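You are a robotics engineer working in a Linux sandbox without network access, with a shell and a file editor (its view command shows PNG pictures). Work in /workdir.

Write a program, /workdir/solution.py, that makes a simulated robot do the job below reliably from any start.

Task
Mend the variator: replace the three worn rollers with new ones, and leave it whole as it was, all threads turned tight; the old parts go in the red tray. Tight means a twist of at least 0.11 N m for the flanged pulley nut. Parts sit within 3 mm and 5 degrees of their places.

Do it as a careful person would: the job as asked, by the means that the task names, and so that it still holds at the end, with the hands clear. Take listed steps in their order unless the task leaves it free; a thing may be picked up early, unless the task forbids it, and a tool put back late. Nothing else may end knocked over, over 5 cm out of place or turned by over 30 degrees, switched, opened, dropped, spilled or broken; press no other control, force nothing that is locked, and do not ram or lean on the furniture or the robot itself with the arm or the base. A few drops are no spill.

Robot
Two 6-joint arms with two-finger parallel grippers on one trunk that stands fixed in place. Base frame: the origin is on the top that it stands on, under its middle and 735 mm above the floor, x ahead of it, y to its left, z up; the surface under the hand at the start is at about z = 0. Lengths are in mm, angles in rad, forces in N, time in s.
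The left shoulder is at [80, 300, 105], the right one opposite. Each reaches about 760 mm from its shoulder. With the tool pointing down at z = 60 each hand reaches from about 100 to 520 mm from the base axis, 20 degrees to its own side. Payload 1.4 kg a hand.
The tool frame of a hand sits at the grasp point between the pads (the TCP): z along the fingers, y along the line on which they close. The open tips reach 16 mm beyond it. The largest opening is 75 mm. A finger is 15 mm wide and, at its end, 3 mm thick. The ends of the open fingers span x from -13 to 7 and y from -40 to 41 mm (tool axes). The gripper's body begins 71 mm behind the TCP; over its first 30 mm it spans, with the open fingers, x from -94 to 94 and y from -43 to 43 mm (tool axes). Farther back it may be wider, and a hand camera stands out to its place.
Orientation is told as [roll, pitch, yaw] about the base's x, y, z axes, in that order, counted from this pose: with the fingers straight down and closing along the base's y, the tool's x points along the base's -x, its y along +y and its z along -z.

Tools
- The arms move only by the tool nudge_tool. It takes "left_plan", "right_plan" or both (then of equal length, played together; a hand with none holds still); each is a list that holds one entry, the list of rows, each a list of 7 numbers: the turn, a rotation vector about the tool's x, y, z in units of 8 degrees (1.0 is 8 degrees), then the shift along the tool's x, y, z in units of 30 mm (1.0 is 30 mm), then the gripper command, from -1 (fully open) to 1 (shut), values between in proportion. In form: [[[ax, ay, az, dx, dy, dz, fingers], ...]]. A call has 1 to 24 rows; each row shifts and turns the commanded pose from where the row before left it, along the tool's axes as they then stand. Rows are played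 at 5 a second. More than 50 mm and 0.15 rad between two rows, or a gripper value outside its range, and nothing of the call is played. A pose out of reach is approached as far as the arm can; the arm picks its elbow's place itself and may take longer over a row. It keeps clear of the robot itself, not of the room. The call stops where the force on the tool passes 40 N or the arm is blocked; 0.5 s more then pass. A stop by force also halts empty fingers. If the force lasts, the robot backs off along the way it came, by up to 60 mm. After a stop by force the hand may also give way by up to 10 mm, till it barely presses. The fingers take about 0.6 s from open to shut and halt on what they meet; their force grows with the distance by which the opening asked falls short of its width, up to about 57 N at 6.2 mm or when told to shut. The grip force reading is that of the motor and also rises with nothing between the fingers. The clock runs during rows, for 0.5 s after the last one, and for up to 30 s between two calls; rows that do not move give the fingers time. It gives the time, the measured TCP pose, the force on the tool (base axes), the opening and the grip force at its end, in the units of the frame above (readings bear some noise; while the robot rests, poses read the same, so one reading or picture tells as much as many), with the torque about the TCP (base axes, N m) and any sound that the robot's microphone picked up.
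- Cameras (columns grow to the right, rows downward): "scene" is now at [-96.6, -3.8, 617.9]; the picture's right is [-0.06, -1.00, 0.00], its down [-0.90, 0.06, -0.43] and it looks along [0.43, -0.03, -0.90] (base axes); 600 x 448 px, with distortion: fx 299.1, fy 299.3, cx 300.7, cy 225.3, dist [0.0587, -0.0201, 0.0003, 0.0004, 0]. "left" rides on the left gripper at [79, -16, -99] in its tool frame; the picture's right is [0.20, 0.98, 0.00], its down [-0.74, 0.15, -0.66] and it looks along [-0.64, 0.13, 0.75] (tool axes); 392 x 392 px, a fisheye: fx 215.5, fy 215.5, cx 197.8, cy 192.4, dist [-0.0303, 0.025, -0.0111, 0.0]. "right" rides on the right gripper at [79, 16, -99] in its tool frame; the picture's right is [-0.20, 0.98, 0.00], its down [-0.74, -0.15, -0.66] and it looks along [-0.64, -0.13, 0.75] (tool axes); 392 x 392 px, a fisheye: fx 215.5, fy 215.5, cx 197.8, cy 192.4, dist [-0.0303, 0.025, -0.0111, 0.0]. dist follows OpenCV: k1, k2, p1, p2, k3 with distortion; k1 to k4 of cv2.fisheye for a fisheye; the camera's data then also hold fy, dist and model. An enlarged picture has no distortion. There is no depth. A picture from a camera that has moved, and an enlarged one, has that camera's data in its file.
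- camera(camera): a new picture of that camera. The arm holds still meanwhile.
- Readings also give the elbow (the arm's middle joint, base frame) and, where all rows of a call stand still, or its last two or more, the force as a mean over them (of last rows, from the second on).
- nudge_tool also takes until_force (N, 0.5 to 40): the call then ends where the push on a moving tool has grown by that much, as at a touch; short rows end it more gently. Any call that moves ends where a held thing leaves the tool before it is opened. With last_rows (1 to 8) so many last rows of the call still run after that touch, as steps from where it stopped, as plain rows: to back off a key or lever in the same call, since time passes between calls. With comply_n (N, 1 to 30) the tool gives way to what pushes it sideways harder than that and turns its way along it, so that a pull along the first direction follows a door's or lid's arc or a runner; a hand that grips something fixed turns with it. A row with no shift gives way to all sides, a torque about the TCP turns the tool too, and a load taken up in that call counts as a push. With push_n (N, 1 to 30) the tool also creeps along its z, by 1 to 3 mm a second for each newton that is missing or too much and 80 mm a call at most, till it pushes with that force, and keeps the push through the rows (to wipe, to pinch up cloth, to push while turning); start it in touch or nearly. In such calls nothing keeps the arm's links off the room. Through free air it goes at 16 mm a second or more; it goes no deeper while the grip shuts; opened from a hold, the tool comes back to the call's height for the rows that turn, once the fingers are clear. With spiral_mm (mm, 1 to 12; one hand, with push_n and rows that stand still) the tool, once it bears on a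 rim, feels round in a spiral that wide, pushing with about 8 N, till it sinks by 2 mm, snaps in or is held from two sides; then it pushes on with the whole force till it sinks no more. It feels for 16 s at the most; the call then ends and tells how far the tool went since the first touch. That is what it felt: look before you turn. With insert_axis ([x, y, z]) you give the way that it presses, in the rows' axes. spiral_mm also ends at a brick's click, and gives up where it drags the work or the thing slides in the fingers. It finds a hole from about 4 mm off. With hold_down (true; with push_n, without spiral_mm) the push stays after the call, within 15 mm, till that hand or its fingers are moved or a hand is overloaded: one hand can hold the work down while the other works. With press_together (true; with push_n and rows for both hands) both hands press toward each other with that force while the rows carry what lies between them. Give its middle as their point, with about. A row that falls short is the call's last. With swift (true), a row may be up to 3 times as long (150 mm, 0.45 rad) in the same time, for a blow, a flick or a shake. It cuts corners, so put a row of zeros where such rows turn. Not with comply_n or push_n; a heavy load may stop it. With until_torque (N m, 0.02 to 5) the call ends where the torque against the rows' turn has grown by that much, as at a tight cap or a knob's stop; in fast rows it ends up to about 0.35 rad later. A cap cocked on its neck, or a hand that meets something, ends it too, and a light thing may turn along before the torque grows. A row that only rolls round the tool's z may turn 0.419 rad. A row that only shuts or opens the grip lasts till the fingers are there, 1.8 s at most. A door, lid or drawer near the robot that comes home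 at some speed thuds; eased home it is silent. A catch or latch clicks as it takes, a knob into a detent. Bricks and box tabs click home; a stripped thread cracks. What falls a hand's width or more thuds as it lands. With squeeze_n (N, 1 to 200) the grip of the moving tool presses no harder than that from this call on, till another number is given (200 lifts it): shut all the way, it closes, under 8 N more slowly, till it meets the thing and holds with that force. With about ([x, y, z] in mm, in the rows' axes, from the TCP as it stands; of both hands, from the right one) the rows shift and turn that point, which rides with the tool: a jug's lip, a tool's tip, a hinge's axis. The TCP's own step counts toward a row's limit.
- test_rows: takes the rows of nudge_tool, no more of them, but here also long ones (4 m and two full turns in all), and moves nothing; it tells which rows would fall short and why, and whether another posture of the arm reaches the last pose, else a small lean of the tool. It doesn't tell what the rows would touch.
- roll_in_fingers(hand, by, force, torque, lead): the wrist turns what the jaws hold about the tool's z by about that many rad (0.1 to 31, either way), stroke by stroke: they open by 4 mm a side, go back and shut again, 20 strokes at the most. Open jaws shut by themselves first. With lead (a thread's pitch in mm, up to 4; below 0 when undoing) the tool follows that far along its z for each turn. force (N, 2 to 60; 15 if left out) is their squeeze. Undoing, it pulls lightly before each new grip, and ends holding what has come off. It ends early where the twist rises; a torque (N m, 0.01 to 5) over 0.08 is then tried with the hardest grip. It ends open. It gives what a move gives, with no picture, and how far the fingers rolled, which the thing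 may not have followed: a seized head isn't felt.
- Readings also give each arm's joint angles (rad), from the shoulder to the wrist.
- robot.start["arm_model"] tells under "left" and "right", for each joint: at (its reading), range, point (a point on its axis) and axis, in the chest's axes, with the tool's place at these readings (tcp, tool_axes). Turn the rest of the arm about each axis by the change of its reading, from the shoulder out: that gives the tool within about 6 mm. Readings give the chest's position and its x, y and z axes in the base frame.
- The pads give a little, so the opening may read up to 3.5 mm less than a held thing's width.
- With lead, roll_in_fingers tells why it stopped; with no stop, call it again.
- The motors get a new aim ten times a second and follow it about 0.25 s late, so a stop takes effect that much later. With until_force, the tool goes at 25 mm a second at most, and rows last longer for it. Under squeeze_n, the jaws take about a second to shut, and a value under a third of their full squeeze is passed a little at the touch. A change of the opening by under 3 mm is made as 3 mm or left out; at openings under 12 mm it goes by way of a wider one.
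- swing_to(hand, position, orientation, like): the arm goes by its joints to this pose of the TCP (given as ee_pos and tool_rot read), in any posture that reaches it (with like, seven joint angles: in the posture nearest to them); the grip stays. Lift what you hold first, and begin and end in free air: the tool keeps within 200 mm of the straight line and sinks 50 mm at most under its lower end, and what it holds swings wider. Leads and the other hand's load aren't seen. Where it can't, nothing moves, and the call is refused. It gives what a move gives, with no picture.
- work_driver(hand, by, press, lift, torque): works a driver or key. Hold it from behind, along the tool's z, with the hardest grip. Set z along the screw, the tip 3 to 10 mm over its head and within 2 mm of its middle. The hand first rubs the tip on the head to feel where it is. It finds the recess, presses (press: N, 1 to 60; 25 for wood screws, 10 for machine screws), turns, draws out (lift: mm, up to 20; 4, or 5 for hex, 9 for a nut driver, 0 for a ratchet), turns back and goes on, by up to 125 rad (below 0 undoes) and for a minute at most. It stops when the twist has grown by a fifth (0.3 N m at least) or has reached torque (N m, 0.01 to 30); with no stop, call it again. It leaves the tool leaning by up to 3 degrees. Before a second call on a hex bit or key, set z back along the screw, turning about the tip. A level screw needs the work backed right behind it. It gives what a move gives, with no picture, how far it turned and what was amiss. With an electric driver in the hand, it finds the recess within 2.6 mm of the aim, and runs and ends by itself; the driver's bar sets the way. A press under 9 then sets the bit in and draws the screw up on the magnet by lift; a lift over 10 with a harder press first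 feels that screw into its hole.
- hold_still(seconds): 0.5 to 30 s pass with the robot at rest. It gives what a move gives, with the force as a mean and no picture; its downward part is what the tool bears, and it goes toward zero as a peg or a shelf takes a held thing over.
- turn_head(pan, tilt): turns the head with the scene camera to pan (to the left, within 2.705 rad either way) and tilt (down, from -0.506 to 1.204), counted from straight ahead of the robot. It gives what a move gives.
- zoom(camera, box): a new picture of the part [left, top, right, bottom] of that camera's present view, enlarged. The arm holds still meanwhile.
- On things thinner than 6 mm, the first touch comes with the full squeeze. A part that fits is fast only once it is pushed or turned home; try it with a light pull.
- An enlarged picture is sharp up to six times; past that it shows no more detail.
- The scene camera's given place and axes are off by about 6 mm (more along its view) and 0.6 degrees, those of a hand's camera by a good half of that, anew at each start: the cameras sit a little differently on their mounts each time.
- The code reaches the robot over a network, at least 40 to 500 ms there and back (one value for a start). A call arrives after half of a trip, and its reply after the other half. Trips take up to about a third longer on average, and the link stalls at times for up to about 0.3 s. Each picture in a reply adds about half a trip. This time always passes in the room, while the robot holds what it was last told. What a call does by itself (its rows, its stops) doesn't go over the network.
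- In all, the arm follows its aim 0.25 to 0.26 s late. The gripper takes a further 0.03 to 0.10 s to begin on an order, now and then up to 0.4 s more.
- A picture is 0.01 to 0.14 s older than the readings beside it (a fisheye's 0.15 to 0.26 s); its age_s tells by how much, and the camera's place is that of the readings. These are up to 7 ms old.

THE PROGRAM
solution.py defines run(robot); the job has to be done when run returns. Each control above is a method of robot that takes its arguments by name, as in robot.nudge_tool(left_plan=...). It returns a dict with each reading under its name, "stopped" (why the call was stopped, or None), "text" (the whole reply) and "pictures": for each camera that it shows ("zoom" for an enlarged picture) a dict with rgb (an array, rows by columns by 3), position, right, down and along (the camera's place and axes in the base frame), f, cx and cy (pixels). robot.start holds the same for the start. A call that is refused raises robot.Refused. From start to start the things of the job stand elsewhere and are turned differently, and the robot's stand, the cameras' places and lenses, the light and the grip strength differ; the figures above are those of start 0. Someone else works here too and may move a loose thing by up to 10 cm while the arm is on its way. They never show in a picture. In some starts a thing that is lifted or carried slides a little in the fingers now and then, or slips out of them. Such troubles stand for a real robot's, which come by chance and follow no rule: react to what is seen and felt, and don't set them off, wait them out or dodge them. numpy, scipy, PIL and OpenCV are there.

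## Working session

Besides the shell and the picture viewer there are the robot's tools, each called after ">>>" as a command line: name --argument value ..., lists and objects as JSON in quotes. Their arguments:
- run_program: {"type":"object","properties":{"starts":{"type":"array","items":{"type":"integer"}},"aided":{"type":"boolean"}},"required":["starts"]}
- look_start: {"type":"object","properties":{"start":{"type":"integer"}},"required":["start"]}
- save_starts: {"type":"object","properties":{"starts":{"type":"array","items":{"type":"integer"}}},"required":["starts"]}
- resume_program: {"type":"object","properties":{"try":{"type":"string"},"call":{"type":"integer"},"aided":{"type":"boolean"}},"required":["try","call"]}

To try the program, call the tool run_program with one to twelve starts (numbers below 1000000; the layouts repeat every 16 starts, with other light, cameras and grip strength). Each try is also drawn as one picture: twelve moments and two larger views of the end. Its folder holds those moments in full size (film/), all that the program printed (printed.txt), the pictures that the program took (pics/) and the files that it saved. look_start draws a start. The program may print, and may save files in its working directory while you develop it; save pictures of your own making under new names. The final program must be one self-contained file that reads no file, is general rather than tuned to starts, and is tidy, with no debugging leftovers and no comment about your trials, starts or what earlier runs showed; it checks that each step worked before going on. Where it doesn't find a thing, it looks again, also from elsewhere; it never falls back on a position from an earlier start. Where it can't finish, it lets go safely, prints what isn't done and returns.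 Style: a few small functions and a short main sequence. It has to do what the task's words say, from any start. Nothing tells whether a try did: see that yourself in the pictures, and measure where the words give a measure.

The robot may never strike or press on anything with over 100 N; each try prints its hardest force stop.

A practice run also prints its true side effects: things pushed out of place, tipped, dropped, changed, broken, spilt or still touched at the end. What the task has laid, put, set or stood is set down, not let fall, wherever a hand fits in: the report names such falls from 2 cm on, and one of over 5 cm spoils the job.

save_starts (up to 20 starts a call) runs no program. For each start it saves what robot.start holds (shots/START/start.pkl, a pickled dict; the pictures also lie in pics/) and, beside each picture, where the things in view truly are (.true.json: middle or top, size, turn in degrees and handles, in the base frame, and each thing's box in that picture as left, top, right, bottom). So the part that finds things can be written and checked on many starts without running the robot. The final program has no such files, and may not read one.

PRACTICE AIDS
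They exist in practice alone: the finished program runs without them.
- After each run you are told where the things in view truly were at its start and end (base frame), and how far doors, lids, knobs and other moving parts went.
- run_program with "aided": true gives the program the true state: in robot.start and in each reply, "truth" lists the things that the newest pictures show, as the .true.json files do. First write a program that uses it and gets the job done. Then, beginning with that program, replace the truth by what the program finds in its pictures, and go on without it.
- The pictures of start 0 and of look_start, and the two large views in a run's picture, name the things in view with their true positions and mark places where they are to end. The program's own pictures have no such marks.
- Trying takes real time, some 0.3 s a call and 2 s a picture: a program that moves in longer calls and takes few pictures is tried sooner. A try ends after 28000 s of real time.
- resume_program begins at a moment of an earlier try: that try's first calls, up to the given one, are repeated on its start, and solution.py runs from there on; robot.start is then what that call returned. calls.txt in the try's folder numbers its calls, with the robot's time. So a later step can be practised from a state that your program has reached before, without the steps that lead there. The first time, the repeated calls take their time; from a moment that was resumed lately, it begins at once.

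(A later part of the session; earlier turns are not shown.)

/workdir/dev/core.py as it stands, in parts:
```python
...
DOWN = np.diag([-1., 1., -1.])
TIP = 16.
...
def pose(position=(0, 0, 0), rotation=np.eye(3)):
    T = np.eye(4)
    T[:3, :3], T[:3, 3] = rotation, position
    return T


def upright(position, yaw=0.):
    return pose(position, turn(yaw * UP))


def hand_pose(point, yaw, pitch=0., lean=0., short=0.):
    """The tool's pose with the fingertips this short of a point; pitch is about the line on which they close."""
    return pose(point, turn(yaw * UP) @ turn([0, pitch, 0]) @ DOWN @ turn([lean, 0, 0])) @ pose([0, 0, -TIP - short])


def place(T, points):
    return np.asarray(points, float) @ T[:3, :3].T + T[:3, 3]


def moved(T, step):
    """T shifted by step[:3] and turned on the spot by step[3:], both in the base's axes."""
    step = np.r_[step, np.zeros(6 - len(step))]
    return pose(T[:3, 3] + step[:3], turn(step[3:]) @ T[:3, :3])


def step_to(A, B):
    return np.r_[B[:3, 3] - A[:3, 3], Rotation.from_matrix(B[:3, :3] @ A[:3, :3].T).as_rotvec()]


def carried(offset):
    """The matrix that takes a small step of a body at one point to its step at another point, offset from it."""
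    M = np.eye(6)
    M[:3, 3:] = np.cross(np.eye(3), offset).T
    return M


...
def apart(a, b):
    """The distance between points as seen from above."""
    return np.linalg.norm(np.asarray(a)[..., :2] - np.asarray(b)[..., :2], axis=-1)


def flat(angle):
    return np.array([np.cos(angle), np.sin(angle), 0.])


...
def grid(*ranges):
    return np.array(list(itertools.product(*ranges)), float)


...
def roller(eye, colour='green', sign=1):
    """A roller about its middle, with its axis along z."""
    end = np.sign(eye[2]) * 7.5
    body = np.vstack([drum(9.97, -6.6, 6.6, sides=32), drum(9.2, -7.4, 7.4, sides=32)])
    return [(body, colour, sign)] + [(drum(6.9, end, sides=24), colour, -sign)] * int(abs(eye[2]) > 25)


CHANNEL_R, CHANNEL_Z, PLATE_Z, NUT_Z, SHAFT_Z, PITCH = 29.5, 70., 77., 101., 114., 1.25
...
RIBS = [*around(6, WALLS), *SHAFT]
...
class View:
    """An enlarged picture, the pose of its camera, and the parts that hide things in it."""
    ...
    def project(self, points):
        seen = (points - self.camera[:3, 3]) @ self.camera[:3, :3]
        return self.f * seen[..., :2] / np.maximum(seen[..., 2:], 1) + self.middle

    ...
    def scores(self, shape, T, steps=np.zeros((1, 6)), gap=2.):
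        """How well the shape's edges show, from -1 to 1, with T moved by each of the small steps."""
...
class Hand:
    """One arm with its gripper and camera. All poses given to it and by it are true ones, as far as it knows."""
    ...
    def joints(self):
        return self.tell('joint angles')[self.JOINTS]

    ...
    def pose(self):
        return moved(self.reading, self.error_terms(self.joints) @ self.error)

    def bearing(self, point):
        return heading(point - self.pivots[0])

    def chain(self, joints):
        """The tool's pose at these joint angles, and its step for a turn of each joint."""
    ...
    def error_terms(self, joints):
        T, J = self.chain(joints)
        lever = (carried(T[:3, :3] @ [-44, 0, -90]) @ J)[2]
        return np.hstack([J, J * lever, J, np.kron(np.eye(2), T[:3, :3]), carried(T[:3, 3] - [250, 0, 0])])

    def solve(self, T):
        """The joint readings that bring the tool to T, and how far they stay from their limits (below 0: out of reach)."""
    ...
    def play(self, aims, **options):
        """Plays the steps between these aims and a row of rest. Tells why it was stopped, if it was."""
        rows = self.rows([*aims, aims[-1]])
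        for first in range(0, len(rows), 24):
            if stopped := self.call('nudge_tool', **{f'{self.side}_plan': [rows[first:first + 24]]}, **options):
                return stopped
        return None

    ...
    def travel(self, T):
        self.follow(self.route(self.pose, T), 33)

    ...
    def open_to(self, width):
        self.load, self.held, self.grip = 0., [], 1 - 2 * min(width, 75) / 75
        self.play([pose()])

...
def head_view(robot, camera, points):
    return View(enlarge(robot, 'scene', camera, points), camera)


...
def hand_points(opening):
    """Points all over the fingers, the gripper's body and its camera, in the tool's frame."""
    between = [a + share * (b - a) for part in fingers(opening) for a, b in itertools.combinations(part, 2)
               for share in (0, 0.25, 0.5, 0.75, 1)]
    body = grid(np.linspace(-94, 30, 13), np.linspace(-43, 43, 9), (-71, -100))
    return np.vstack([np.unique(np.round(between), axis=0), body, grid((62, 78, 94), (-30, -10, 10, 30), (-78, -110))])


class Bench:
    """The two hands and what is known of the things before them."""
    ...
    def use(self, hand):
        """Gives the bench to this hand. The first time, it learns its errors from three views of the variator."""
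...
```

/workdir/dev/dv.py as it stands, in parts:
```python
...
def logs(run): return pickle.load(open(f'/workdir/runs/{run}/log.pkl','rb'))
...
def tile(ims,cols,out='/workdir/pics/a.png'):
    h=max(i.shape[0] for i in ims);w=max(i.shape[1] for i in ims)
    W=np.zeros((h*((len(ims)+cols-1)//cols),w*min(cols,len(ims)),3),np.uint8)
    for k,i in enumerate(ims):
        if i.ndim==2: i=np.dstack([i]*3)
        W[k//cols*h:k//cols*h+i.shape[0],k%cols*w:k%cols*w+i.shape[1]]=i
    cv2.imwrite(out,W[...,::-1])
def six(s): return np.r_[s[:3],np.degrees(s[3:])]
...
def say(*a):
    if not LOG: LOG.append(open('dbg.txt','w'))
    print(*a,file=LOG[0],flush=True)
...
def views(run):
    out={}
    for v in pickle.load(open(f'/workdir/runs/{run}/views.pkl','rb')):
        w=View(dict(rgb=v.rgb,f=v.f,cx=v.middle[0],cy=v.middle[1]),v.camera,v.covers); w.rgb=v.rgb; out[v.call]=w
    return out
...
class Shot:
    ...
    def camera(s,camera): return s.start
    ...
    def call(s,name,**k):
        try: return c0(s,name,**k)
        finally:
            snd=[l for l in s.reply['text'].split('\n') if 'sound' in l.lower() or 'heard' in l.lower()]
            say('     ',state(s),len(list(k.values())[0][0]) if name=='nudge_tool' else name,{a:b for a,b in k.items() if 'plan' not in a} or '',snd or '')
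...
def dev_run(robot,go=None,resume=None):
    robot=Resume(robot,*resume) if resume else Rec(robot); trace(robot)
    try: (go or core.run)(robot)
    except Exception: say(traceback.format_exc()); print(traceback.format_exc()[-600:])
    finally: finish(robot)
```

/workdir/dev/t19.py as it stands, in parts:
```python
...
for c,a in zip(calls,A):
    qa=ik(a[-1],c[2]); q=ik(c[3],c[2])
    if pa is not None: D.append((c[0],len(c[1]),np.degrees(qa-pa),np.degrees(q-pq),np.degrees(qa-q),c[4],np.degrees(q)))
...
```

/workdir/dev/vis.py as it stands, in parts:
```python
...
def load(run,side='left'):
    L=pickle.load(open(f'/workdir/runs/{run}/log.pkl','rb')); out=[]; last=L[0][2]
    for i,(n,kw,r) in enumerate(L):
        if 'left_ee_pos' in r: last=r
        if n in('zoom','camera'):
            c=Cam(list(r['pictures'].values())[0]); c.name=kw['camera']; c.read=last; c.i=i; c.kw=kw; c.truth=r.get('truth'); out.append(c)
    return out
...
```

```bash
cd /workdir/dev; cat > t20.py <<'E'
from dv import *
L=logs('012_start1')
for n,kw,r in L[8:60:3]:
    if 'right_ee_pos' in r: print(n,r['right_ee_pos'],r['right_tool_rot'],r['right_joint angles'])
for n,kw,r in L[183:206]:
    if 'right_ee_pos' in r: print(n,r['right_ee_pos'],r['right_tool_rot'],r['right_joint angles'])
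E
python3 t20.py; sed -i 's/q=ik(c\[3\],c\[2\])/q=c[2]/' t19.py;  python3 t19.py 012_start1 right 183 222 | cut -c1-150
```

```text
nudge_tool [397.0, -295.8, 120.6] [0.005, 0.03, 0.002] [0.009, 0.457, 0.0, 1.285, 1.429, 1.566, 0.007]
nudge_tool [397.0, -295.7, 120.7] [0.005, 0.03, 0.002] [0.009, 0.457, 0.0, 1.285, 1.429, 1.566, 0.007]
nudge_tool [397.0, -295.8, 120.7] [0.005, 0.03, 0.002] [0.009, 0.457, 0.0, 1.285, 1.429, 1.566, 0.007]
nudge_tool [397.0, -295.8, 120.7] [0.005, 0.03, 0.002] [0.009, 0.457, 0.0, 1.285, 1.429, 1.566, 0.007]
nudge_tool [397.0, -295.8, 120.7] [0.005, 0.03, 0.002] [0.009, 0.457, 0.0, 1.285, 1.429, 1.566, 0.007]
nudge_tool [397.0, -295.8, 120.7] [0.005, 0.03, 0.002] [0.009, 0.457, 0.0, 1.285, 1.429, 1.566, 0.007]
nudge_tool [397.0, -295.8, 120.7] [0.005, 0.03, 0.002] [0.009, 0.457, 0.0, 1.285, 1.429, 1.566, 0.007]
nudge_tool [397.0, -295.8, 120.7] [0.005, 0.03, 0.002] [0.009, 0.457, 0.0, 1.285, 1.429, 1.566, 0.007]
nudge_tool [397.0, -295.8, 120.7] [0.005, 0.03, 0.002] [0.009, 0.457, 0.0, 1.285, 1.429, 1.566, 0.007]
nudge_tool [397.0, -295.8, 120.7] [0.005, 0.03, 0.002] [0.009, 0.457, 0.0, 1.285, 1.429, 1.566, 0.007]
nudge_tool [397.0, -295.8, 120.7] [0.005, 0.03, 0.002] [0.009, 0.457, 0.0, 1.285, 1.429, 1.566, 0.007]
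nudge_tool [397.0, -295.8, 120.7] [0.005, 0.03, 0.002] [0.009, 0.457, 0.0, 1.285, 1.429, 1.566, 0.007]
nudge_tool [397.0, -295.8, 120.7] [0.005, 0.03, 0.002] [0.009, 0.457, 0.0, 1.285, 1.429, 1.566, 0.007]
nudge_tool [397.0, -295.8, 120.7] [0.005, 0.03, 0.002] [0.009, 0.457, 0.0, 1.285, 1.429, 1.566, 0.007]
nudge_tool [249.9, -146.9, 76.4] [0.007, -0.019, 0.698] [0.677, 0.061, 0.0, 1.955, 1.107, 1.562, -0.021]
nudge_tool [226.9, -4.0, 125.4] [-0.001, -0.033, 1.576] [1.108, 0.386, 0.0, 1.356, 1.368, 1.557, -0.468]
nudge_tool [225.9, 2.1, 111.6] [0.003, -0.023, 1.585] [1.119, 0.415, 0.0, 1.37, 1.337, 1.559, -0.464]
nudge_tool [225.6, 1.7, 103.7] [0.003, -0.025, 1.585] [1.121, 0.414, 0.0, 1.403, 1.304, 1.557, -0.464]
nudge_tool [224.9, 2.0, 102.6] [0.005, -0.023, 1.585] [1.121, 0.415, 0.0, 1.407, 1.302, 1.555, -0.464]
nudge_tool [226.6, 2.6, 104.1] [0.003, -0.027, 1.583] [1.117, 0.415, 0.0, 1.4, 1.302, 1.555, -0.464]
nudge_tool [224.6, 2.6, 103.2] [0.003, -0.026, 1.584] [1.122, 0.412, 0.0, 1.408, 1.299, 1.557, -0.463]
nudge_tool [225.5, 1.4, 103.3] [0.007, -0.026, 1.585] [1.117, 0.412, 0.0, 1.408, 1.302, 1.553, -0.468]
nudge_tool [224.8, 3.4, 91.6] [-0.002, -0.026, 1.587] [1.124, 0.414, 0.0, 1.45, 1.253, 1.56, -0.463]
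nudge_tool [225.4, 1.0, 91.8] [0.004, -0.019, 1.583] [1.121, 0.417, 0.0, 1.447, 1.262, 1.559, -0.463]
nudge_tool [225.4, 4.7, 92.6] [0.005, -0.033, 1.59] [1.122, 0.417, 0.0, 1.442, 1.255, 1.552, -0.469]
nudge_tool [226.3, 3.5, 92.7] [0.003, -0.032, 1.585] [1.119, 0.415, 0.0, 1.443, 1.257, 1.555, -0.466]
nudge_tool [224.0, 0.9, 90.9] [0.007, -0.019, 1.583] [1.122, 0.415, 0.0, 1.452, 1.26, 1.555, -0.463]
nudge_tool [225.0, 0.6, 90.9] [0.003, -0.017, 1.583] [1.121, 0.415, 0.0, 1.452, 1.26, 1.559, -0.463]
nudge_tool [224.4, -4.6, 122.0] [0.002, -0.021, 1.583] [1.117, 0.391, 0.0, 1.363, 1.37, 1.56, -0.466]
nudge_tool [267.4, -145.4, 145.5] [0.009, -0.021, 0.66] [0.639, 0.099, 0.0, 1.637, 1.384, 1.562, -0.021]
nudge_tool [292.8, -166.4, 71.8] [0.007, -0.026, 0.524] [0.518, 0.15, 0.0, 1.871, 1.094, 1.564, -0.005]
nudge_tool [293.6, -167.2, 36.8] [0.009, -0.017, 0.526] [0.513, 0.195, 0.0, 1.963, 0.965, 1.562, -0.012]
nudge_tool [293.6, -167.3, 36.8] [0.009, -0.017, 0.526] [0.513, 0.195, 0.0, 1.963, 0.965, 1.562, -0.012]
nudge_tool [293.3, -168.1, 75.5] [0.012, -0.018, 0.526] [0.51, 0.154, 0.0, 1.855, 1.115, 1.559, -0.016]
initial aim [-0.05 -0.2   5.64 -0.15  0.01  0.04] [ 396.95 -296.2   126.34]
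mean [ 0.    0.01  4.98 -0.01  0.02  0.  ] std [1.03 1.03 4.32 0.46 0.36 0.22]
fk err [0.29 0.28 0.28 0.06 0.06 0.06]
183 1 daim [-0.  0. -0.  0.  0. -0.] dq [ 0.    0.    0.    0.   -0.11  0.  ] lag [ 0.17 -0.74 -1.55  1.51  0.26  0.14]
184 16 daim [ 24.76  20.33 -34.29  14.91  -0.58 -25.86] dq [ 24.69  18.62 -34.32  14.95  -0.29 -25.61] lag [ 0.24  0.97 -1.52  1.47 -0.03 -0.11]
186 3 daim [ 0.67  1.47  1.12 -2.04 -0.02  0.45] dq [ 0.63  1.66  0.8  -1.78  0.11  0.23] lag [ 0.27  0.78 -1.2   1.2  -0.16  0.11]
188 3 daim [ 0.05 -1.03  2.09 -2.04 -0.1   0.05] dq [ 0.11 -0.06  1.89 -1.89 -0.11  0.  ] lag [ 0.21 -0.2  -1.    1.05 -0.15  0.15]
189 2 daim [ 0.05  0.36 -0.33 -0.04 -0.04  0.05] dq [ 0.    0.06  0.23 -0.11 -0.11  0.  ] lag [ 0.26  0.11 -1.57  1.13 -0.08  0.2 ]
190 2 daim [-0.19 -0.37 -0.49  0.01  0.01 -0.16] dq [-0.23  0.   -0.4   0.    0.    0.  ] lag [ 0.29 -0.26 -1.65  1.14 -0.08  0.04]
191 2 daim [ 0.27 -0.21  0.89 -0.11  0.04  0.17] dq [ 0.29 -0.17  0.46 -0.17  0.11  0.06] lag [ 0.28 -0.3  -1.22  1.2  -0.15  0.16]
192 2 daim [-0.25  0.12 -0.48  0.39 -0.05 -0.41] dq [-0.29  0.    0.    0.17 -0.23 -0.29] lag [ 0.32 -0.18 -1.7   1.42  0.02  0.04]
193 4 daim [ 0.31  0.99  2.78 -2.93  0.49  0.44] dq [ 0.4   0.11  2.41 -2.81  0.4   0.29] lag [ 0.22  0.69 -1.32  1.3   0.11  0.19]
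194 2 daim [-0.42  0.02 -0.59  0.61 -0.54 -0.42] dq [-0.17  0.17 -0.17  0.52 -0.06  0.  ] lag [-0.02  0.54 -1.74  1.4  -0.37 -0.23]
195 2 daim [ 0.13 -0.34 -0.09 -0.63 -0.11 -0.05] dq [ 0.06  0.   -0.29 -0.4  -0.4  -0.34] lag [ 0.05  0.2  -1.55  1.16 -0.08  0.07]
196 2 daim [-0.16 -0.54  0.8   0.27  0.5   0.44] dq [-0.17 -0.11  0.06  0.11  0.17  0.17] lag [ 0.06 -0.23 -0.8   1.32  0.24  0.34]
197 2 daim [0.23 0.05 0.13 0.25 0.1  0.08] dq [0.17 0.   0.52 0.17 0.   0.17] lag [ 0.12 -0.18 -1.19  1.4   0.35  0.25]
198 1 daim [ 0.  0. -0.  0.  0.  0.] dq [-0.06  0.    0.    0.    0.23  0.  ] lag [ 0.17 -0.18 -1.19  1.4   0.12  0.25]
199 7 daim [-0.57 -1.45 -6.22  6.77 -0.   -0.69] dq [-0.23 -1.38 -5.1   6.3   0.06 -0.17] lag [-0.17 -0.26 -2.31  1.87  0.06 -0.27]
200 15 daim [-27.28 -16.78  16.81   0.03   0.11  26.15] dq [-27.39 -16.73  15.7    0.8    0.11  25.5 ] lag [-0.07 -0.32 -1.2   1.09  0.05  0.39]
202 5 daim [ -7.19   3.65  13.76 -16.5    0.05   0.48] dq [ -6.93   2.92  13.41 -16.62   0.11   0.92] lag [-0.32  0.42 -0.84  1.21 -0.01 -0.05]
203 6 daim [-0.26  2.2   5.71 -7.65 -0.36 -0.67] dq [-0.29  2.58  5.27 -7.39 -0.11 -0.4 ] lag [-0.29  0.03 -0.4   0.94 -0.26 -0.31]
204 1 daim [0. 0. 0. 0. 0. 0.] dq [0. 0. 0. 0. 0. 0.] lag [-0.29  0.03 -0.4   0.94 -0.26 -0.31]
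205 4 daim [-0.02 -3.19 -7.43  9.4  -0.   -0.02] dq [-0.17 -2.35 -6.19  8.59 -0.17 -0.23] lag [-0.14 -0.81 -1.64  1.75 -0.08 -0.1 ]
206 1 daim [ 0. -0.  0.  0.  0.  0.] dq [-0.11  0.   -0.29  0.34 -0.11 -0.06] lag [-0.03 -0.81 -1.36  1.41  0.03 -0.05]
207 15 daim [ 28.48  30.61 -52.29  21.97   0.63  28.04] dq [ 28.42  28.65 -51.8   21.54   0.57  27.85] lag [ 0.03  1.16 -1.86  1.83  0.09  0.14]
209 3 daim [ 0.82 -1.77  4.49 -2.88  0.07  0.64] dq [ 0.69 -0.17  4.53 -2.46  0.    0.52] lag [ 0.16 -0.44 -1.89  1.42  0.16  0.27]
210 2 daim [ 0.13 -0.45 -0.85  0.54  0.06  0.12] dq [ 0.11 -0.52 -0.52  0.52  0.    0.11] lag [ 0.18 -0.38 -2.23  1.44  0.22  0.27]
211 2 daim [ 0.04  0.29  0.86 -0.63  0.05  0.04] dq [ 0.    0.    0.4  -0.74  0.    0.  ] lag [ 0.23 -0.09 -1.77  1.55  0.27  0.31]
212 2 daim [-0.16  0.39 -0.72  0.65  0.04 -0.18] dq [ 0.06 -0.06  0.    0.    0.23  0.  ] lag [ 0.01  0.36 -2.48  2.2   0.08  0.13]
213 2 daim [-0.11  0.34 -0.13  0.19 -0.43  0.  ] dq [-0.06  0.06 -0.4   0.74 -0.23  0.  ] lag [-0.04  0.63 -2.21  1.65 -0.12  0.13]
215 3 daim [-0.03 -1.25  3.47 -2.88  0.4   0.2 ] dq [-0.11 -0.46  2.86 -2.64  0.    0.29] lag [ 0.05 -0.16 -1.61  1.41  0.28  0.04]
216 5 daim [ 0.03 -0.06  2.95 -2.72  0.   -0.54] dq [ 0.11 -0.23  3.21 -2.86  0.23 -0.29] lag [-0.04  0.01 -1.86  1.55  0.05 -0.21]
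217 2 daim [-0.04  0.2  -0.93  0.58 -0.39  0.38] dq [ 0.    0.11 -0.86  0.8  -0.11  0.  ] lag [-0.08  0.09 -1.94  1.33 -0.23  0.18]
218 2 daim [-0.1   0.05  1.21 -0.98 -0.05  0.01] dq [-0.11  0.    0.46 -0.92 -0.11  0.11] lag [-0.06  0.14 -1.19  1.27 -0.16  0.07]
219 2 daim [ 0.14  0.21  0.02  0.6   0.23 -0.4 ] dq [ 0.11 -0.11  0.52  0.11  0.   -0.23] lag [-0.04  0.46 -1.68  1.75  0.07 -0.1 ]
220 2 daim [-0.16  0.17 -0.98  0.15  0.08  0.36] dq [-0.11  0.11 -0.97  0.57  0.11  0.23] lag [-0.09  0.52 -1.68  1.33  0.03  0.03]
221 1 daim [ 0. -0.  0.  0.  0.  0.] dq [ 0.    0.    0.   -0.11  0.    0.  ] lag [-0.09  0.52 -1.68  1.45  0.03  0.03]
222 7 daim [ -0.41   2.14 -10.37   7.48  -0.32  -0.69] dq [-0.29  1.6  -9.45  7.1  -0.17 -0.34] lag [-0.21  1.06 -2.6   1.83 -0.11 -0.31]
```

```bash
cd /workdir; cat > solution.py <<'E'
import sys; sys.path.insert(0,'/workdir/dev')
from dv import *
def run(robot):
    h=Hand(robot,'left'); T=hand_pose([230,150,100],np.radians(-40)); h.travel(T)
    q0=h.joints.copy(); aim=[q0.copy()]
    def to(*qs):
        h.play([h.chain(q)[0] for q in (aim[0],*qs)]); aim[0]=qs[-1]
    E=np.radians(np.eye(6))
    for j in (0,1,2,3,4):
        to(q0-2*E[j],q0-2*E[j],q0-1*E[j],q0); to(q0+2*E[j],q0+2*E[j],q0+E[j],q0); o=[]; s=h.joints
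        step=(0.08,0.25,0.2,0.15,0.12)[j]
        for k in range(1,13):
            to(q0+step*k*E[j]); o.append(np.degrees(h.joints-s)[j])
        say('joint',j,'step',step,np.array(o))
        to(q0)
    J=h.chain(q0)[1]; J=carried(h.pose[:3,2]*TIP)@J
    b=h.bearing(T[:3,3])
    for name,d in (('up8',[0,0,8,0,0,0]),('up6+p',np.r_[0,0,6,np.radians(2)*flat(b+np.pi/2)+np.radians(1)*flat(b)]),('up6-p',np.r_[0,0,6,-np.radians(2)*flat(b+np.pi/2)+np.radians(1)*flat(b)])):
        dq=np.linalg.solve(J,d); say(name,np.degrees(dq)); to(q0+3*dq,q0+dq,q0); s=h.joints
        for k in range(1,9):
            want=np.r_[0.4*k*flat(b)+0.3*k*flat(b+np.pi/2)*(-1)**k,0,0,0]; q=q0+np.linalg.solve(J,want)
            to(q+dq,q+dq,q+dq/2,q); say('  ',k,six(J@(h.joints-s)-want),np.degrees(h.joints-s-(q-q0)))
    dq=np.linalg.solve(J,[0,0,1,0,0,0]); to(q0+16*dq,q0+16*dq,q0+8*dq,q0); s=h.joints
    for k in range(1,9):
        to(q0-2*k*dq); say('down',k,six(J@(h.joints-s))+[0,0,2*k,0,0,0])
E
```

```text
(no output)
```

>>> run_program --starts '[1]' --aided true

```text
start 1: the program ran to its end; ended at 135 s after 112 calls; force stops 0; side effects: none; picture: runs/013_start1/film.png
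truly, at the start (base frame, mm): finned sheave middle [225.0, 30.0, 33.0], turned -90.0 degrees; sliding sheave middle [225.0, 30.0, 67.0], turned -90.0 degrees; green roller middle [152.0, 169.0, 20.0], turned 26.0 degrees; green roller middle [325.0, 66.0, 10.0], turned -89.0 degrees; green roller middle [107.0, 93.0, 10.0], turned 4.0 degrees; dark ramp plate middle [224.0, 30.0, 89.0], turned -90.0 degrees; flanged pulley nut middle [225.0, 30.0, 108.0], turned -90.0 degrees; red tray top [260.0, -143.0, 4.0], turned -87.0 degrees; new spark plug middle [310.0, 310.0, 39.0], turned -90.0 degrees; red plug boot middle [312.0, 360.0, 40.0], turned 0.0 degrees; tall head nut middle [320.0, 410.0, 32.0], turned -90.0 degrees; thick head washer middle [235.0, 310.0, 27.0], turned -90.0 degrees; tall head nut middle [275.0, 410.0, 32.0], turned -90.0 degrees; thick head washer middle [235.0, 360.0, 27.0], turned -90.0 degrees; tall head nut middle [320.0, 460.0, 32.0], turned -90.0 degrees; wooden peg board middle [250.0, 385.0, 15.0], turned -90.0 degrees
truly, at the end (base frame, mm): finned sheave middle [225.0, 30.0, 33.0], turned -90.0 degrees; sliding sheave middle [225.0, 30.0, 67.0], turned -90.0 degrees; green roller middle [152.0, 169.0, 20.0], turned 26.0 degrees; green roller middle [325.0, 66.0, 10.0], turned -89.0 degrees; green roller middle [107.0, 93.0, 10.0], turned 4.0 degrees; dark ramp plate middle [224.0, 30.0, 89.0], turned -90.0 degrees; flanged pulley nut middle [225.0, 30.0, 108.0], turned -90.0 degrees; red tray top [260.0, -143.0, 4.0], turned -87.0 degrees; wooden roller cradle middle [224.0, 211.0, 8.0], turned -93.0 degrees; thick head washer middle [235.0, 310.0, 27.0], turned -90.0 degrees; black fin damper middle [185.0, 310.0, 16.0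], turned -90.0 degrees; new spark plug middle [310.0, 310.0, 39.0], turned -90.0 degrees; thick head washer middle [235.0, 360.0, 27.0], turned -90.0 degrees; black fin damper middle [185.0, 355.0, 16.0], turned -90.0 degrees; red plug boot middle [312.0, 360.0, 40.0], turned 0.0 degrees; red tray middle [260.0, -143.0, 14.0], turned -87.0 degrees
```

```bash
cd /workdir; cat runs/013_start1/dbg.txt
```

```text
joint 0 step 0.08 [0.   0.   0.11 0.11 0.11 0.11 0.23 0.23 0.34 0.4  0.52 0.52]
joint 1 step 0.25 [0.11 0.11 0.11 0.11 0.23 0.8  0.8  0.8  1.49 1.49 2.12 2.12]
joint 2 step 0.2 [0.   0.   0.23 0.63 0.63 0.8  0.92 1.09 1.2  1.32 1.32 1.89]
joint 3 step 0.15 [0.   0.   0.23 0.23 0.23 0.23 0.23 0.8  0.92 0.92 1.03 1.03]
joint 4 step 0.12 [0.   0.   0.   0.11 0.11 0.11 0.11 0.29 0.29 0.29 0.57 0.57]
up8 [ 0.   -0.09 -1.73  1.82  0.    0.  ]
   1 [ 0.02 -0.22  0.92 -0.08 -0.09 -0.11] [ 0.05 -0.09 -0.14  0.12 -0.   -0.06]
   2 [ 0.23 -0.57  1.05 -0.19 -0.22 -0.06] [ 0.07 -0.17 -0.11  0.    0.    0.01]
   3 [ 0.82 -0.11  1.46 -0.26 -0.3  -0.11] [-0.08 -0.26 -0.14  0.   -0.   -0.19]
   4 [ 0.42 -0.8   2.39 -0.34 -0.39 -0.06] [ 0.08 -0.35 -0.28  0.12  0.    0.02]
   5 [ 0.69  0.14  1.88 -0.34 -0.39 -0.17] [-0.09 -0.43 -0.09  0.01 -0.   -0.26]
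   6 [-0.52 -0.66  2.43 -0.3  -0.35 -0.17] [ 0.21 -0.47 -0.17  0.18  0.    0.03]
   7 [ 1.06  0.51  2.81 -0.41 -0.47 -0.06] [-0.22 -0.55 -0.2   0.12 -0.   -0.28]
   8 [-0.19 -1.08  2.81 -0.41 -0.48 -0.11] [ 0.22 -0.53 -0.22  0.12  0.    0.1 ]
up6+p [ 0.69  1.89 -2.9   3.01  1.02  0.68]
   1 [-0.41 -0.61 -0.87  0.29 -0.02 -0.17] [ 0.34  0.2   0.03 -0.06  0.23  0.16]
   2 [-0.88 -0.55 -0.46  0.25 -0.14 -0.06] [ 0.41 -0.    0.12 -0.06  0.29  0.36]
   3 [-0.28 -1.3  -0.19  0.12 -0.03  0.  ] [ 0.32  0.2  -0.14  0.    0.11  0.32]
   4 [-1.12 -0.47 -0.64  0.47  0.2   0.12] [ 0.37  0.34 -0.11  0.23  0.23  0.48]
   5 [-0.97 -0.49 -0.84  0.51  0.24  0.  ] [ 0.37  0.43 -0.15  0.23  0.23  0.37]
   6 [-1.41 -1.13 -0.65  0.29 -0.1   0.12] [ 0.55  0.05  0.12 -0.05  0.29  0.66]
   7 [-0.81 -1.03 -1.47  0.4   0.11 -0.23] [ 0.47  0.37  0.03 -0.05  0.23  0.24]
   8 [-1.02 -1.06 -1.01  0.4   0.03  0.  ] [0.5  0.28 0.   0.   0.29 0.5 ]
up6-p [ 0.67 -2.03  0.3  -0.28  0.99  0.66]
   1 [-0.09  0.84  0.75  0.09 -0.07  0.12] [-0.06 -0.14 -0.03  0.17  0.11  0.05]
   2 [ 0.34  0.78 -0.07  0.24  0.1   0.06] [-0.1   0.17 -0.11  0.17  0.12 -0.05]
   3 [ 0.53  0.39  0.63 -0.03 -0.2   0.12] [-0.08 -0.14 -0.03  0.    0.11  0.04]
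   4 [-0.42  0.29  1.17  0.05 -0.2  -0.06] [ 0.14 -0.23 -0.05  0.17  0.17  0.08]
   5 [-0.47  0.8   1.27  0.13 -0.11 -0.17] [ 0.08 -0.2  -0.09  0.29  0.17 -0.09]
   6 [-0.37 -0.06  1.59  0.07 -0.36 -0.06] [ 0.26 -0.29 -0.11  0.18  0.29  0.21]
   7 [-0.4   0.1   1.19  0.01 -0.16 -0.06] [ 0.12 -0.2  -0.09  0.18  0.11  0.07]
   8 [-1.34  0.47  0.86  0.21 -0.03 -0.29] [ 0.28 -0.18  0.    0.29  0.17 -0.01]
down 1 [-0.07  0.06  0.24 -0.   -0.    0.  ]
down 2 [-0.19  0.05  0.47 -0.    0.    0.11]
down 3 [ 0.13 -0.23  0.63 -0.08 -0.09  0.11]
down 4 [ 0.83 -0.84  0.69 -0.23 -0.26  0.11]
down 5 [ 0.08 -0.79  1.02 -0.15 -0.17  0.  ]
down 6 [ 0.09 -0.19  0.54 -0.11 -0.13  0.11]
down 7 [ 0.43 -0.49  1.19 -0.19 -0.22  0.11]
down 8 [ 0.55 -0.6   1.39 -0.23 -0.26  0.11]
```

```bash
cd /workdir
cd dev; cat > t21.py <<'E'
from dv import *
import re
L=logs('012_start1')
class R: start=L[0][2]
VS={v.call:v for v in pickle.load(open('/workdir/runs/012_start1/views.pkl','rb'))}
calls=[int(m) for m in re.findall(r'sight #(\d+)',open('/workdir/runs/012_start1/dbg.txt').read())]
for side in('left','right'):
  for mode in('pose','fk','mean'):
    h=Hand(R,side); A=[];B=[]
    for c in calls:
        if L[c][1]['camera']!=side: continue
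        h.reply=[r for n,k,r in L[:c] if 'left_ee_pos' in r][-1]
        P=h.reading; F=h.chain(h.joints)[0]
        P={'pose':P,'fk':F,'mean':moved(P,step_to(P,F)/2)}[mode]
        C=P@h.mount; M=carried(C[:3,3]-P[:3,3])@h.error_terms(h.joints)
        M=np.c_[M,np.kron(np.eye(2),C[:3,:3])]; K=carried(np.array([225,28,70])-C[:3,3])
        A.append(K@M);B.append(K@step_to(C,VS[c].camera))
    W=np.tile([1/.4]*3+[1/.002]*3,len(A)); A=np.vstack(A);B=np.hstack(B)
    s=np.sqrt(np.r_[h.doubt.diagonal(),[9]*3,[1e-4]*3])+1e-9
    x=np.linalg.lstsq(np.vstack([A*W[:,None],np.diag(1/s)]),np.r_[B*W,s*0],rcond=None)[0]
    r=(B-A@x).reshape(-1,6); print(side,mode,len(r),six(r.std(0)))
E
python3 t21.py
```

```text
left pose 13 [0.62 0.36 0.34 0.08 0.12 0.13]
left fk 13 [0.62 0.45 0.38 0.08 0.13 0.15]
left mean 13 [0.6  0.39 0.34 0.07 0.12 0.14]
right pose 11 [0.88 0.38 0.22 0.13 0.4  0.12]
right fk 11 [0.91 0.43 0.22 0.12 0.41 0.13]
right mean 11 [0.89 0.4  0.19 0.12 0.41 0.12]
```

```bash
cd /workdir/dev; cat >> dv.py <<'E'
def vws(run):
    out={}
    for v in pickle.load(open(f'/workdir/runs/{run}/views.pkl','rb')):
        w=View(dict(rgb=v.rgb,f=v.f,cx=v.middle[0],cy=v.middle[1]),v.camera,v.covers); w.rgb=v.rgb; out[v.call]=w
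    return out
def label(im,t):
    im=np.ascontiguousarray(im); cv2.putText(im,str(t),(4,16),cv2.FONT_HERSHEY_SIMPLEX,.55,(255,255,0),1,cv2.LINE_AA); return im
E
cat > sv.py <<'E'
"""sv.py RUN cols call...: shows views"""
from dv import *
import sys,glob
run=glob.glob(f'/workdir/runs/{sys.argv[1]}*')[0].split('/')[-1]; V=vws(run)
if len(sys.argv)<3: print(list(V)); sys.exit()
tile([label(np.clip(V[int(c)].rgb*min(2,230/np.percentile(V[int(c)].rgb,99)),0,255).astype(np.uint8),c) for c in sys.argv[3:]],int(sys.argv[2]))
E
cat > t22.py <<'E'
from dv import *
V=vws('012_start1'); axis=np.array([223.44,25.52,0])
for c in (165,170,185,187,208,214,250,256,282,288,329,335,296,345):
    v=V[c]; A=np.arange(40,75,.25); s=np.array([v.scores(RIBS,upright(axis,np.radians(a)),gap=1.5)[0] for a in A])
    print(c,A[s.argmax()],s.max().round(2),np.median(s).round(2))
E
python3 t22.py; python3 sv.py 012 3 319 327 329 335 256 345
```

```text
165 59.75 0.75 0.27
170 59.75 0.77 0.29
185 59.75 0.68 0.25
187 59.75 0.69 0.25
208 58.5 0.73 0.25
214 58.5 0.72 0.26
250 58.75 0.61 0.26
256 58.75 0.58 0.27
282 59.0 0.67 0.23
288 59.0 0.63 0.26
329 51.75 0.7 0.26
335 52.0 0.69 0.27
296 58.75 0.69 0.31
345 50.75 0.56 0.36
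```

View /workdir/pics/a.png

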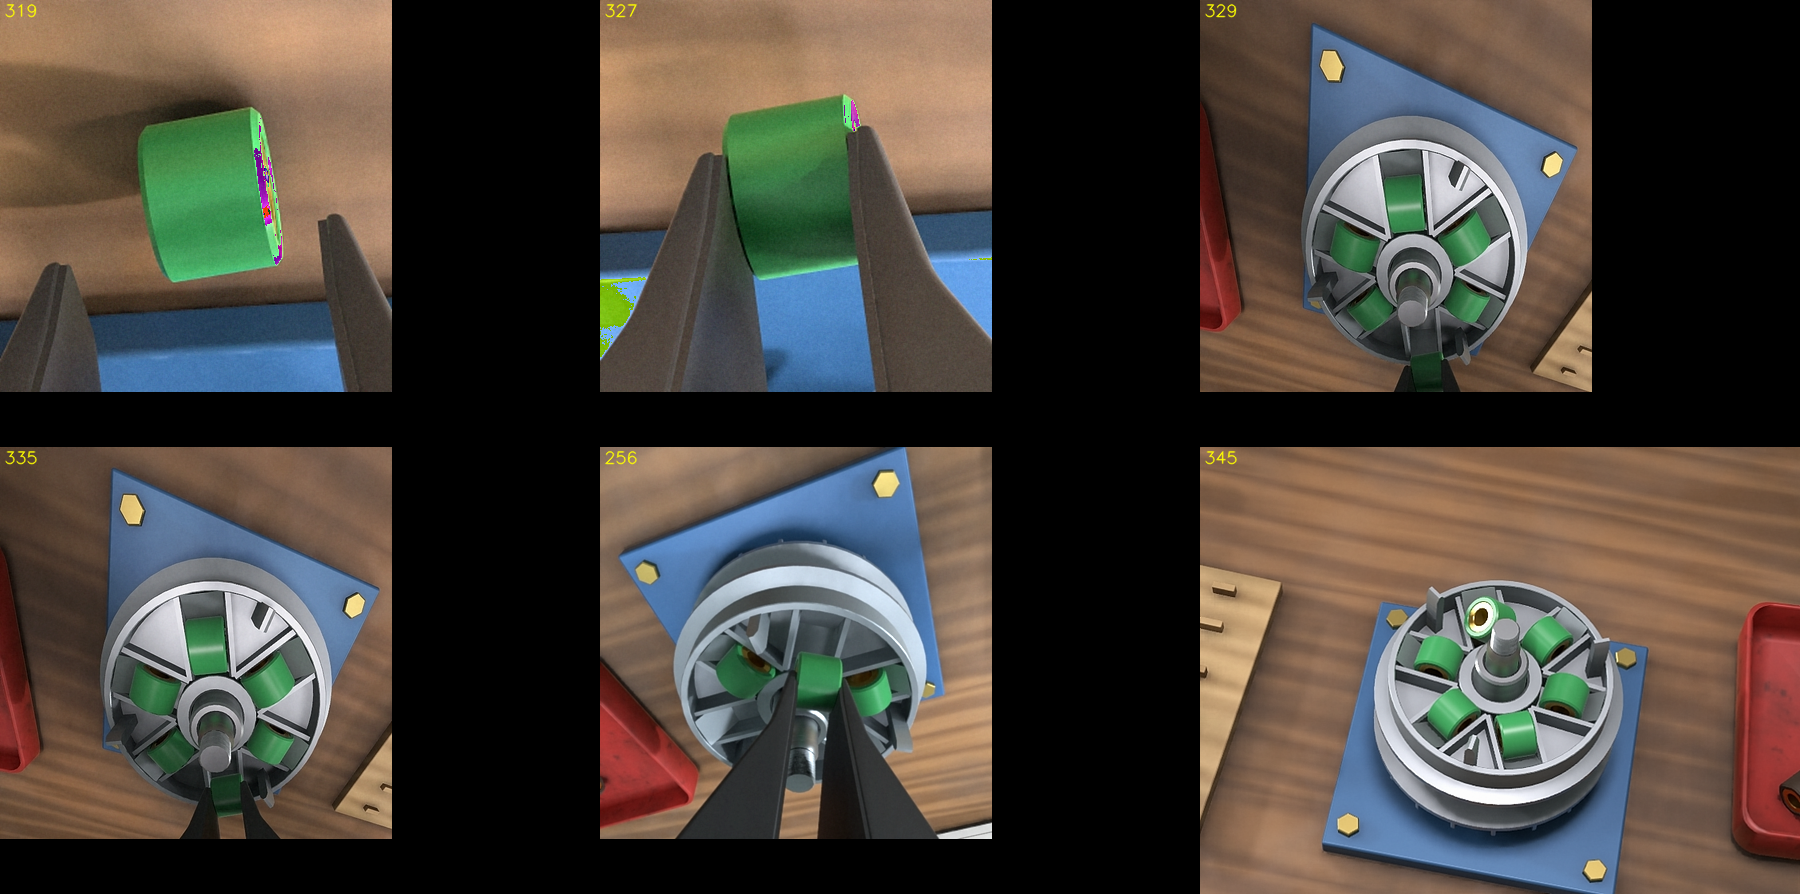

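```bash
cd /workdir/dev; sed -i 's/rgb\*min(2,/rgb*min(2.,/' sv.py; cat > t23.py <<'E'
from dv import *
axis=np.array([223.44,25.52,0])
G=pose([0,0,0],Rotation.from_euler('xyz',np.radians([0.2,-6.1,7.4])).as_matrix()@DOWN); G=moved(G,np.array([124,26.9,13.7])-place(G,[0,0,TIP]))
P=hand_points(29); W=place(G,P)
for r,t in ((57.5, 57.5), (51, 73.3), (11, 88), (7, SHAFT_Z)):
    d=np.maximum(apart(W,axis)-r,W[:,2]-t); print(r,t,d.min(),P[d.argmin()],W[d.argmin()])
E
python3 t23.py; cd ..; cat > solution.py <<'E'
import sys; sys.path.insert(0,'/workdir/dev')
from dv import *
def go(robot):
    b=Bench(robot); h=b.use(b.hands[0]); h.open_to(29); out=[]
    eye=b.eye[:3,3]
    for name,at in (('y',[300,60,260]),('x',[300,60,260])):
        v=(eye-at)/np.linalg.norm(eye-at); z=np.cross(v,[0.75,0,.66]); z=z/np.linalg.norm(z)*np.sign(-z[1])
        for s in (1,-1):
            R=np.c_[np.cross(s*v,z),s*v,z] if name=='y' else np.c_[s*v,np.cross(z,s*v),z]
            T=pose(at,R)
            try: h.call('swing_to',hand='left',position=[float(x) for x in at],orientation=[float(x) for x in Rotation.from_matrix(R@DOWN).as_euler('xyz')])
            except robot.Refused as e: say(name,s,e); continue
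            w=head_view(robot,b.eye,place(h.pose,grid((-110,110),(-60,60),(-210,30)))); out.append((w.call,h.pose))
    pickle.dump(out,open('out.pkl','wb'))
def run(robot): dev_run(robot,go)
E
```

```text
57.5 57.5 11.271964113670819 [-34. -15. -23.] [155.37  15.71  56.04]
51 73.3 9.21170292116355 [-44. -15. -36.] [163.87  16.77  70.03]
11 88 20.985698631380174 [-83.67 -32.25 -71.  ] [201.54   4.14 108.99]
7 114.0 7.54625662478008 [-94.   -10.75 -71.  ] [208.95  26.79 110.16]
```

>>> run_program --starts '[1]' --aided true

```text
start 1: the program ran to its end; ended at 22 s after 18 calls; force stops 0; side effects: none; picture: runs/014_start1/film.png
truly, at the start (base frame, mm): finned sheave middle [225.0, 30.0, 33.0], turned -90.0 degrees; sliding sheave middle [225.0, 30.0, 67.0], turned -90.0 degrees; green roller middle [152.0, 169.0, 20.0], turned 26.0 degrees; green roller middle [325.0, 66.0, 10.0], turned -89.0 degrees; green roller middle [107.0, 93.0, 10.0], turned 4.0 degrees; dark ramp plate middle [224.0, 30.0, 89.0], turned -90.0 degrees; flanged pulley nut middle [225.0, 30.0, 108.0], turned -90.0 degrees; red tray top [260.0, -143.0, 4.0], turned -87.0 degrees; new spark plug middle [310.0, 310.0, 39.0], turned -90.0 degrees; red plug boot middle [312.0, 360.0, 40.0], turned 0.0 degrees; tall head nut middle [320.0, 410.0, 32.0], turned -90.0 degrees; thick head washer middle [235.0, 310.0, 27.0], turned -90.0 degrees; tall head nut middle [275.0, 410.0, 32.0], turned -90.0 degrees; thick head washer middle [235.0, 360.0, 27.0], turned -90.0 degrees; tall head nut middle [320.0, 460.0, 32.0], turned -90.0 degrees; wooden peg board middle [250.0, 385.0, 15.0], turned -90.0 degrees
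truly, at the end (base frame, mm): finned sheave middle [225.0, 30.0, 33.0], turned -90.0 degrees; sliding sheave middle [225.0, 30.0, 67.0], turned -90.0 degrees; green roller middle [152.0, 169.0, 20.0], turned 26.0 degrees; green roller middle [325.0, 66.0, 10.0], turned -89.0 degrees; green roller middle [107.0, 93.0, 10.0], turned 4.0 degrees; dark ramp plate middle [224.0, 30.0, 89.0], turned -90.0 degrees; flanged pulley nut middle [225.0, 30.0, 108.0], turned -90.0 degrees; red tray top [260.0, -143.0, 4.0], turned -87.0 degrees; red tray middle [260.0, -143.0, 14.0], turned -87.0 degrees; variator leaflet middle [556.0, 110.0, 133.0], turned -86.0 degrees; wooden roller cradle middle [224.0, 211.0, 8.0], turned -93.0 degrees; new spark plug middle [310.0, 310.0, 39.0], turned -90.0 degrees; thick head washer middle [235.0, 310.0, 27.0], turned -90.0 degrees; red plug boot middle [312.0, 360.0, 40.0], turned 0.0 degrees; black fin damper middle [185.0, 310.0, 16.0], turned -90.0 degrees; thick head washer middle [235.0, 360.0, 27.0], turned -90.0 degrees
```

```bash
cd /workdir; cut -c1-200 runs/014_start1/dbg.txt | tail -8; cd dev; cat > t24.py <<'E'
from dv import *
V=vws('014_start1'); ims=[]
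for c,T in pickle.load(open('../runs/014_start1/out.pkl','rb')):
    v=V[c]; e=place(np.linalg.inv(T),v.camera[:3,3]); k=np.argmax(abs(e[:2])); print(c,e)
    res=.35; A,Z=np.meshgrid(np.arange(-120,120,res),np.arange(-220,30,res)); O=A*0+(np.sign(e[1])*14 if k==1 else 0)
    P=np.dstack([A,O,Z] if k==1 else [O,A,Z]); u=v.project(place(T,P)).astype(np.float32)
    im=(255*(cv2.remap(v.rgb,u[...,0],u[...,1],cv2.INTER_CUBIC)/255.)**.55).astype(np.uint8)
    for a in range(-120,120,20):
        for z in range(-220,30,20): cv2.circle(im,(int((a+120)/res),int((z+220)/res)),1,(255,0,0) if a and z else (0,255,255),-1)
    for p in hand_points(29): cv2.circle(im,(int((p[1-k]+120)/res),int((p[2]+220)/res)),1,(255,255,0),-1)
    ims.append(label(im,'xy'[1-k]))
tile(ims,2)
E
python3 t24.py
```

```text
      #9 t16 l tip[224.3  23.9 143. ] rpy[   0.3   -0.4 -126.9] F[ 1. -1.  1.] Tz0.04 w75.0  23  
    sight #10 met 0.97 jump [ 0.54  3.44 -0.73  0.87 -0.04  0.03]
      #11 t18 l tip[224.2  28.3 142.4] rpy[   0.1    0.2 -127.2] F[ 2. -2.  1.] Tz0.04 w29.3  1  
      #11 t18 l tip[224.2  28.3 142.4] rpy[   0.1    0.2 -127.2] F[ 2. -2.  1.] Tz0.04 w29.3  swing_to {'hand': 'left', 'position': [300.0, 60.0, 260.0], 'orientation': [1.471364272914609, 0.831087918
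y 1 it found no way there; nothing moved
      #12 t19 l tip[321.3  36.8 246.3] rpy[-80.1 -43.4  -0.2] F[ 3. -2.  2.] Tz0.01 w29.3  swing_to {'hand': 'left', 'position': [300.0, 60.0, 260.0], 'orientation': [-1.471364272914609, -0.8310879188
      #14 t20 l tip[323.7  36.7 250.5] rpy[-80.4  44.7  12.6] F[-0. -0.  1.] Tz0.04 w29.3  swing_to {'hand': 'left', 'position': [300.0, 60.0, 260.0], 'orientation': [-1.4804551325340105, 0.7352102464
      #16 t22 l tip[321.   41.8 244. ] rpy[  80.4  -45.8 -165.8] F[ 2. -0.  1.] Tz-0.01 w29.3  swing_to {'hand': 'left', 'position': [300.0, 60.0, 260.0], 'orientation': [1.4804551325340105, -0.735210
13 [  46.03 -553.24  -53.96]
15 [553.66  39.96 -45.92]
17 [-555.34  -43.75  -51.32]
```

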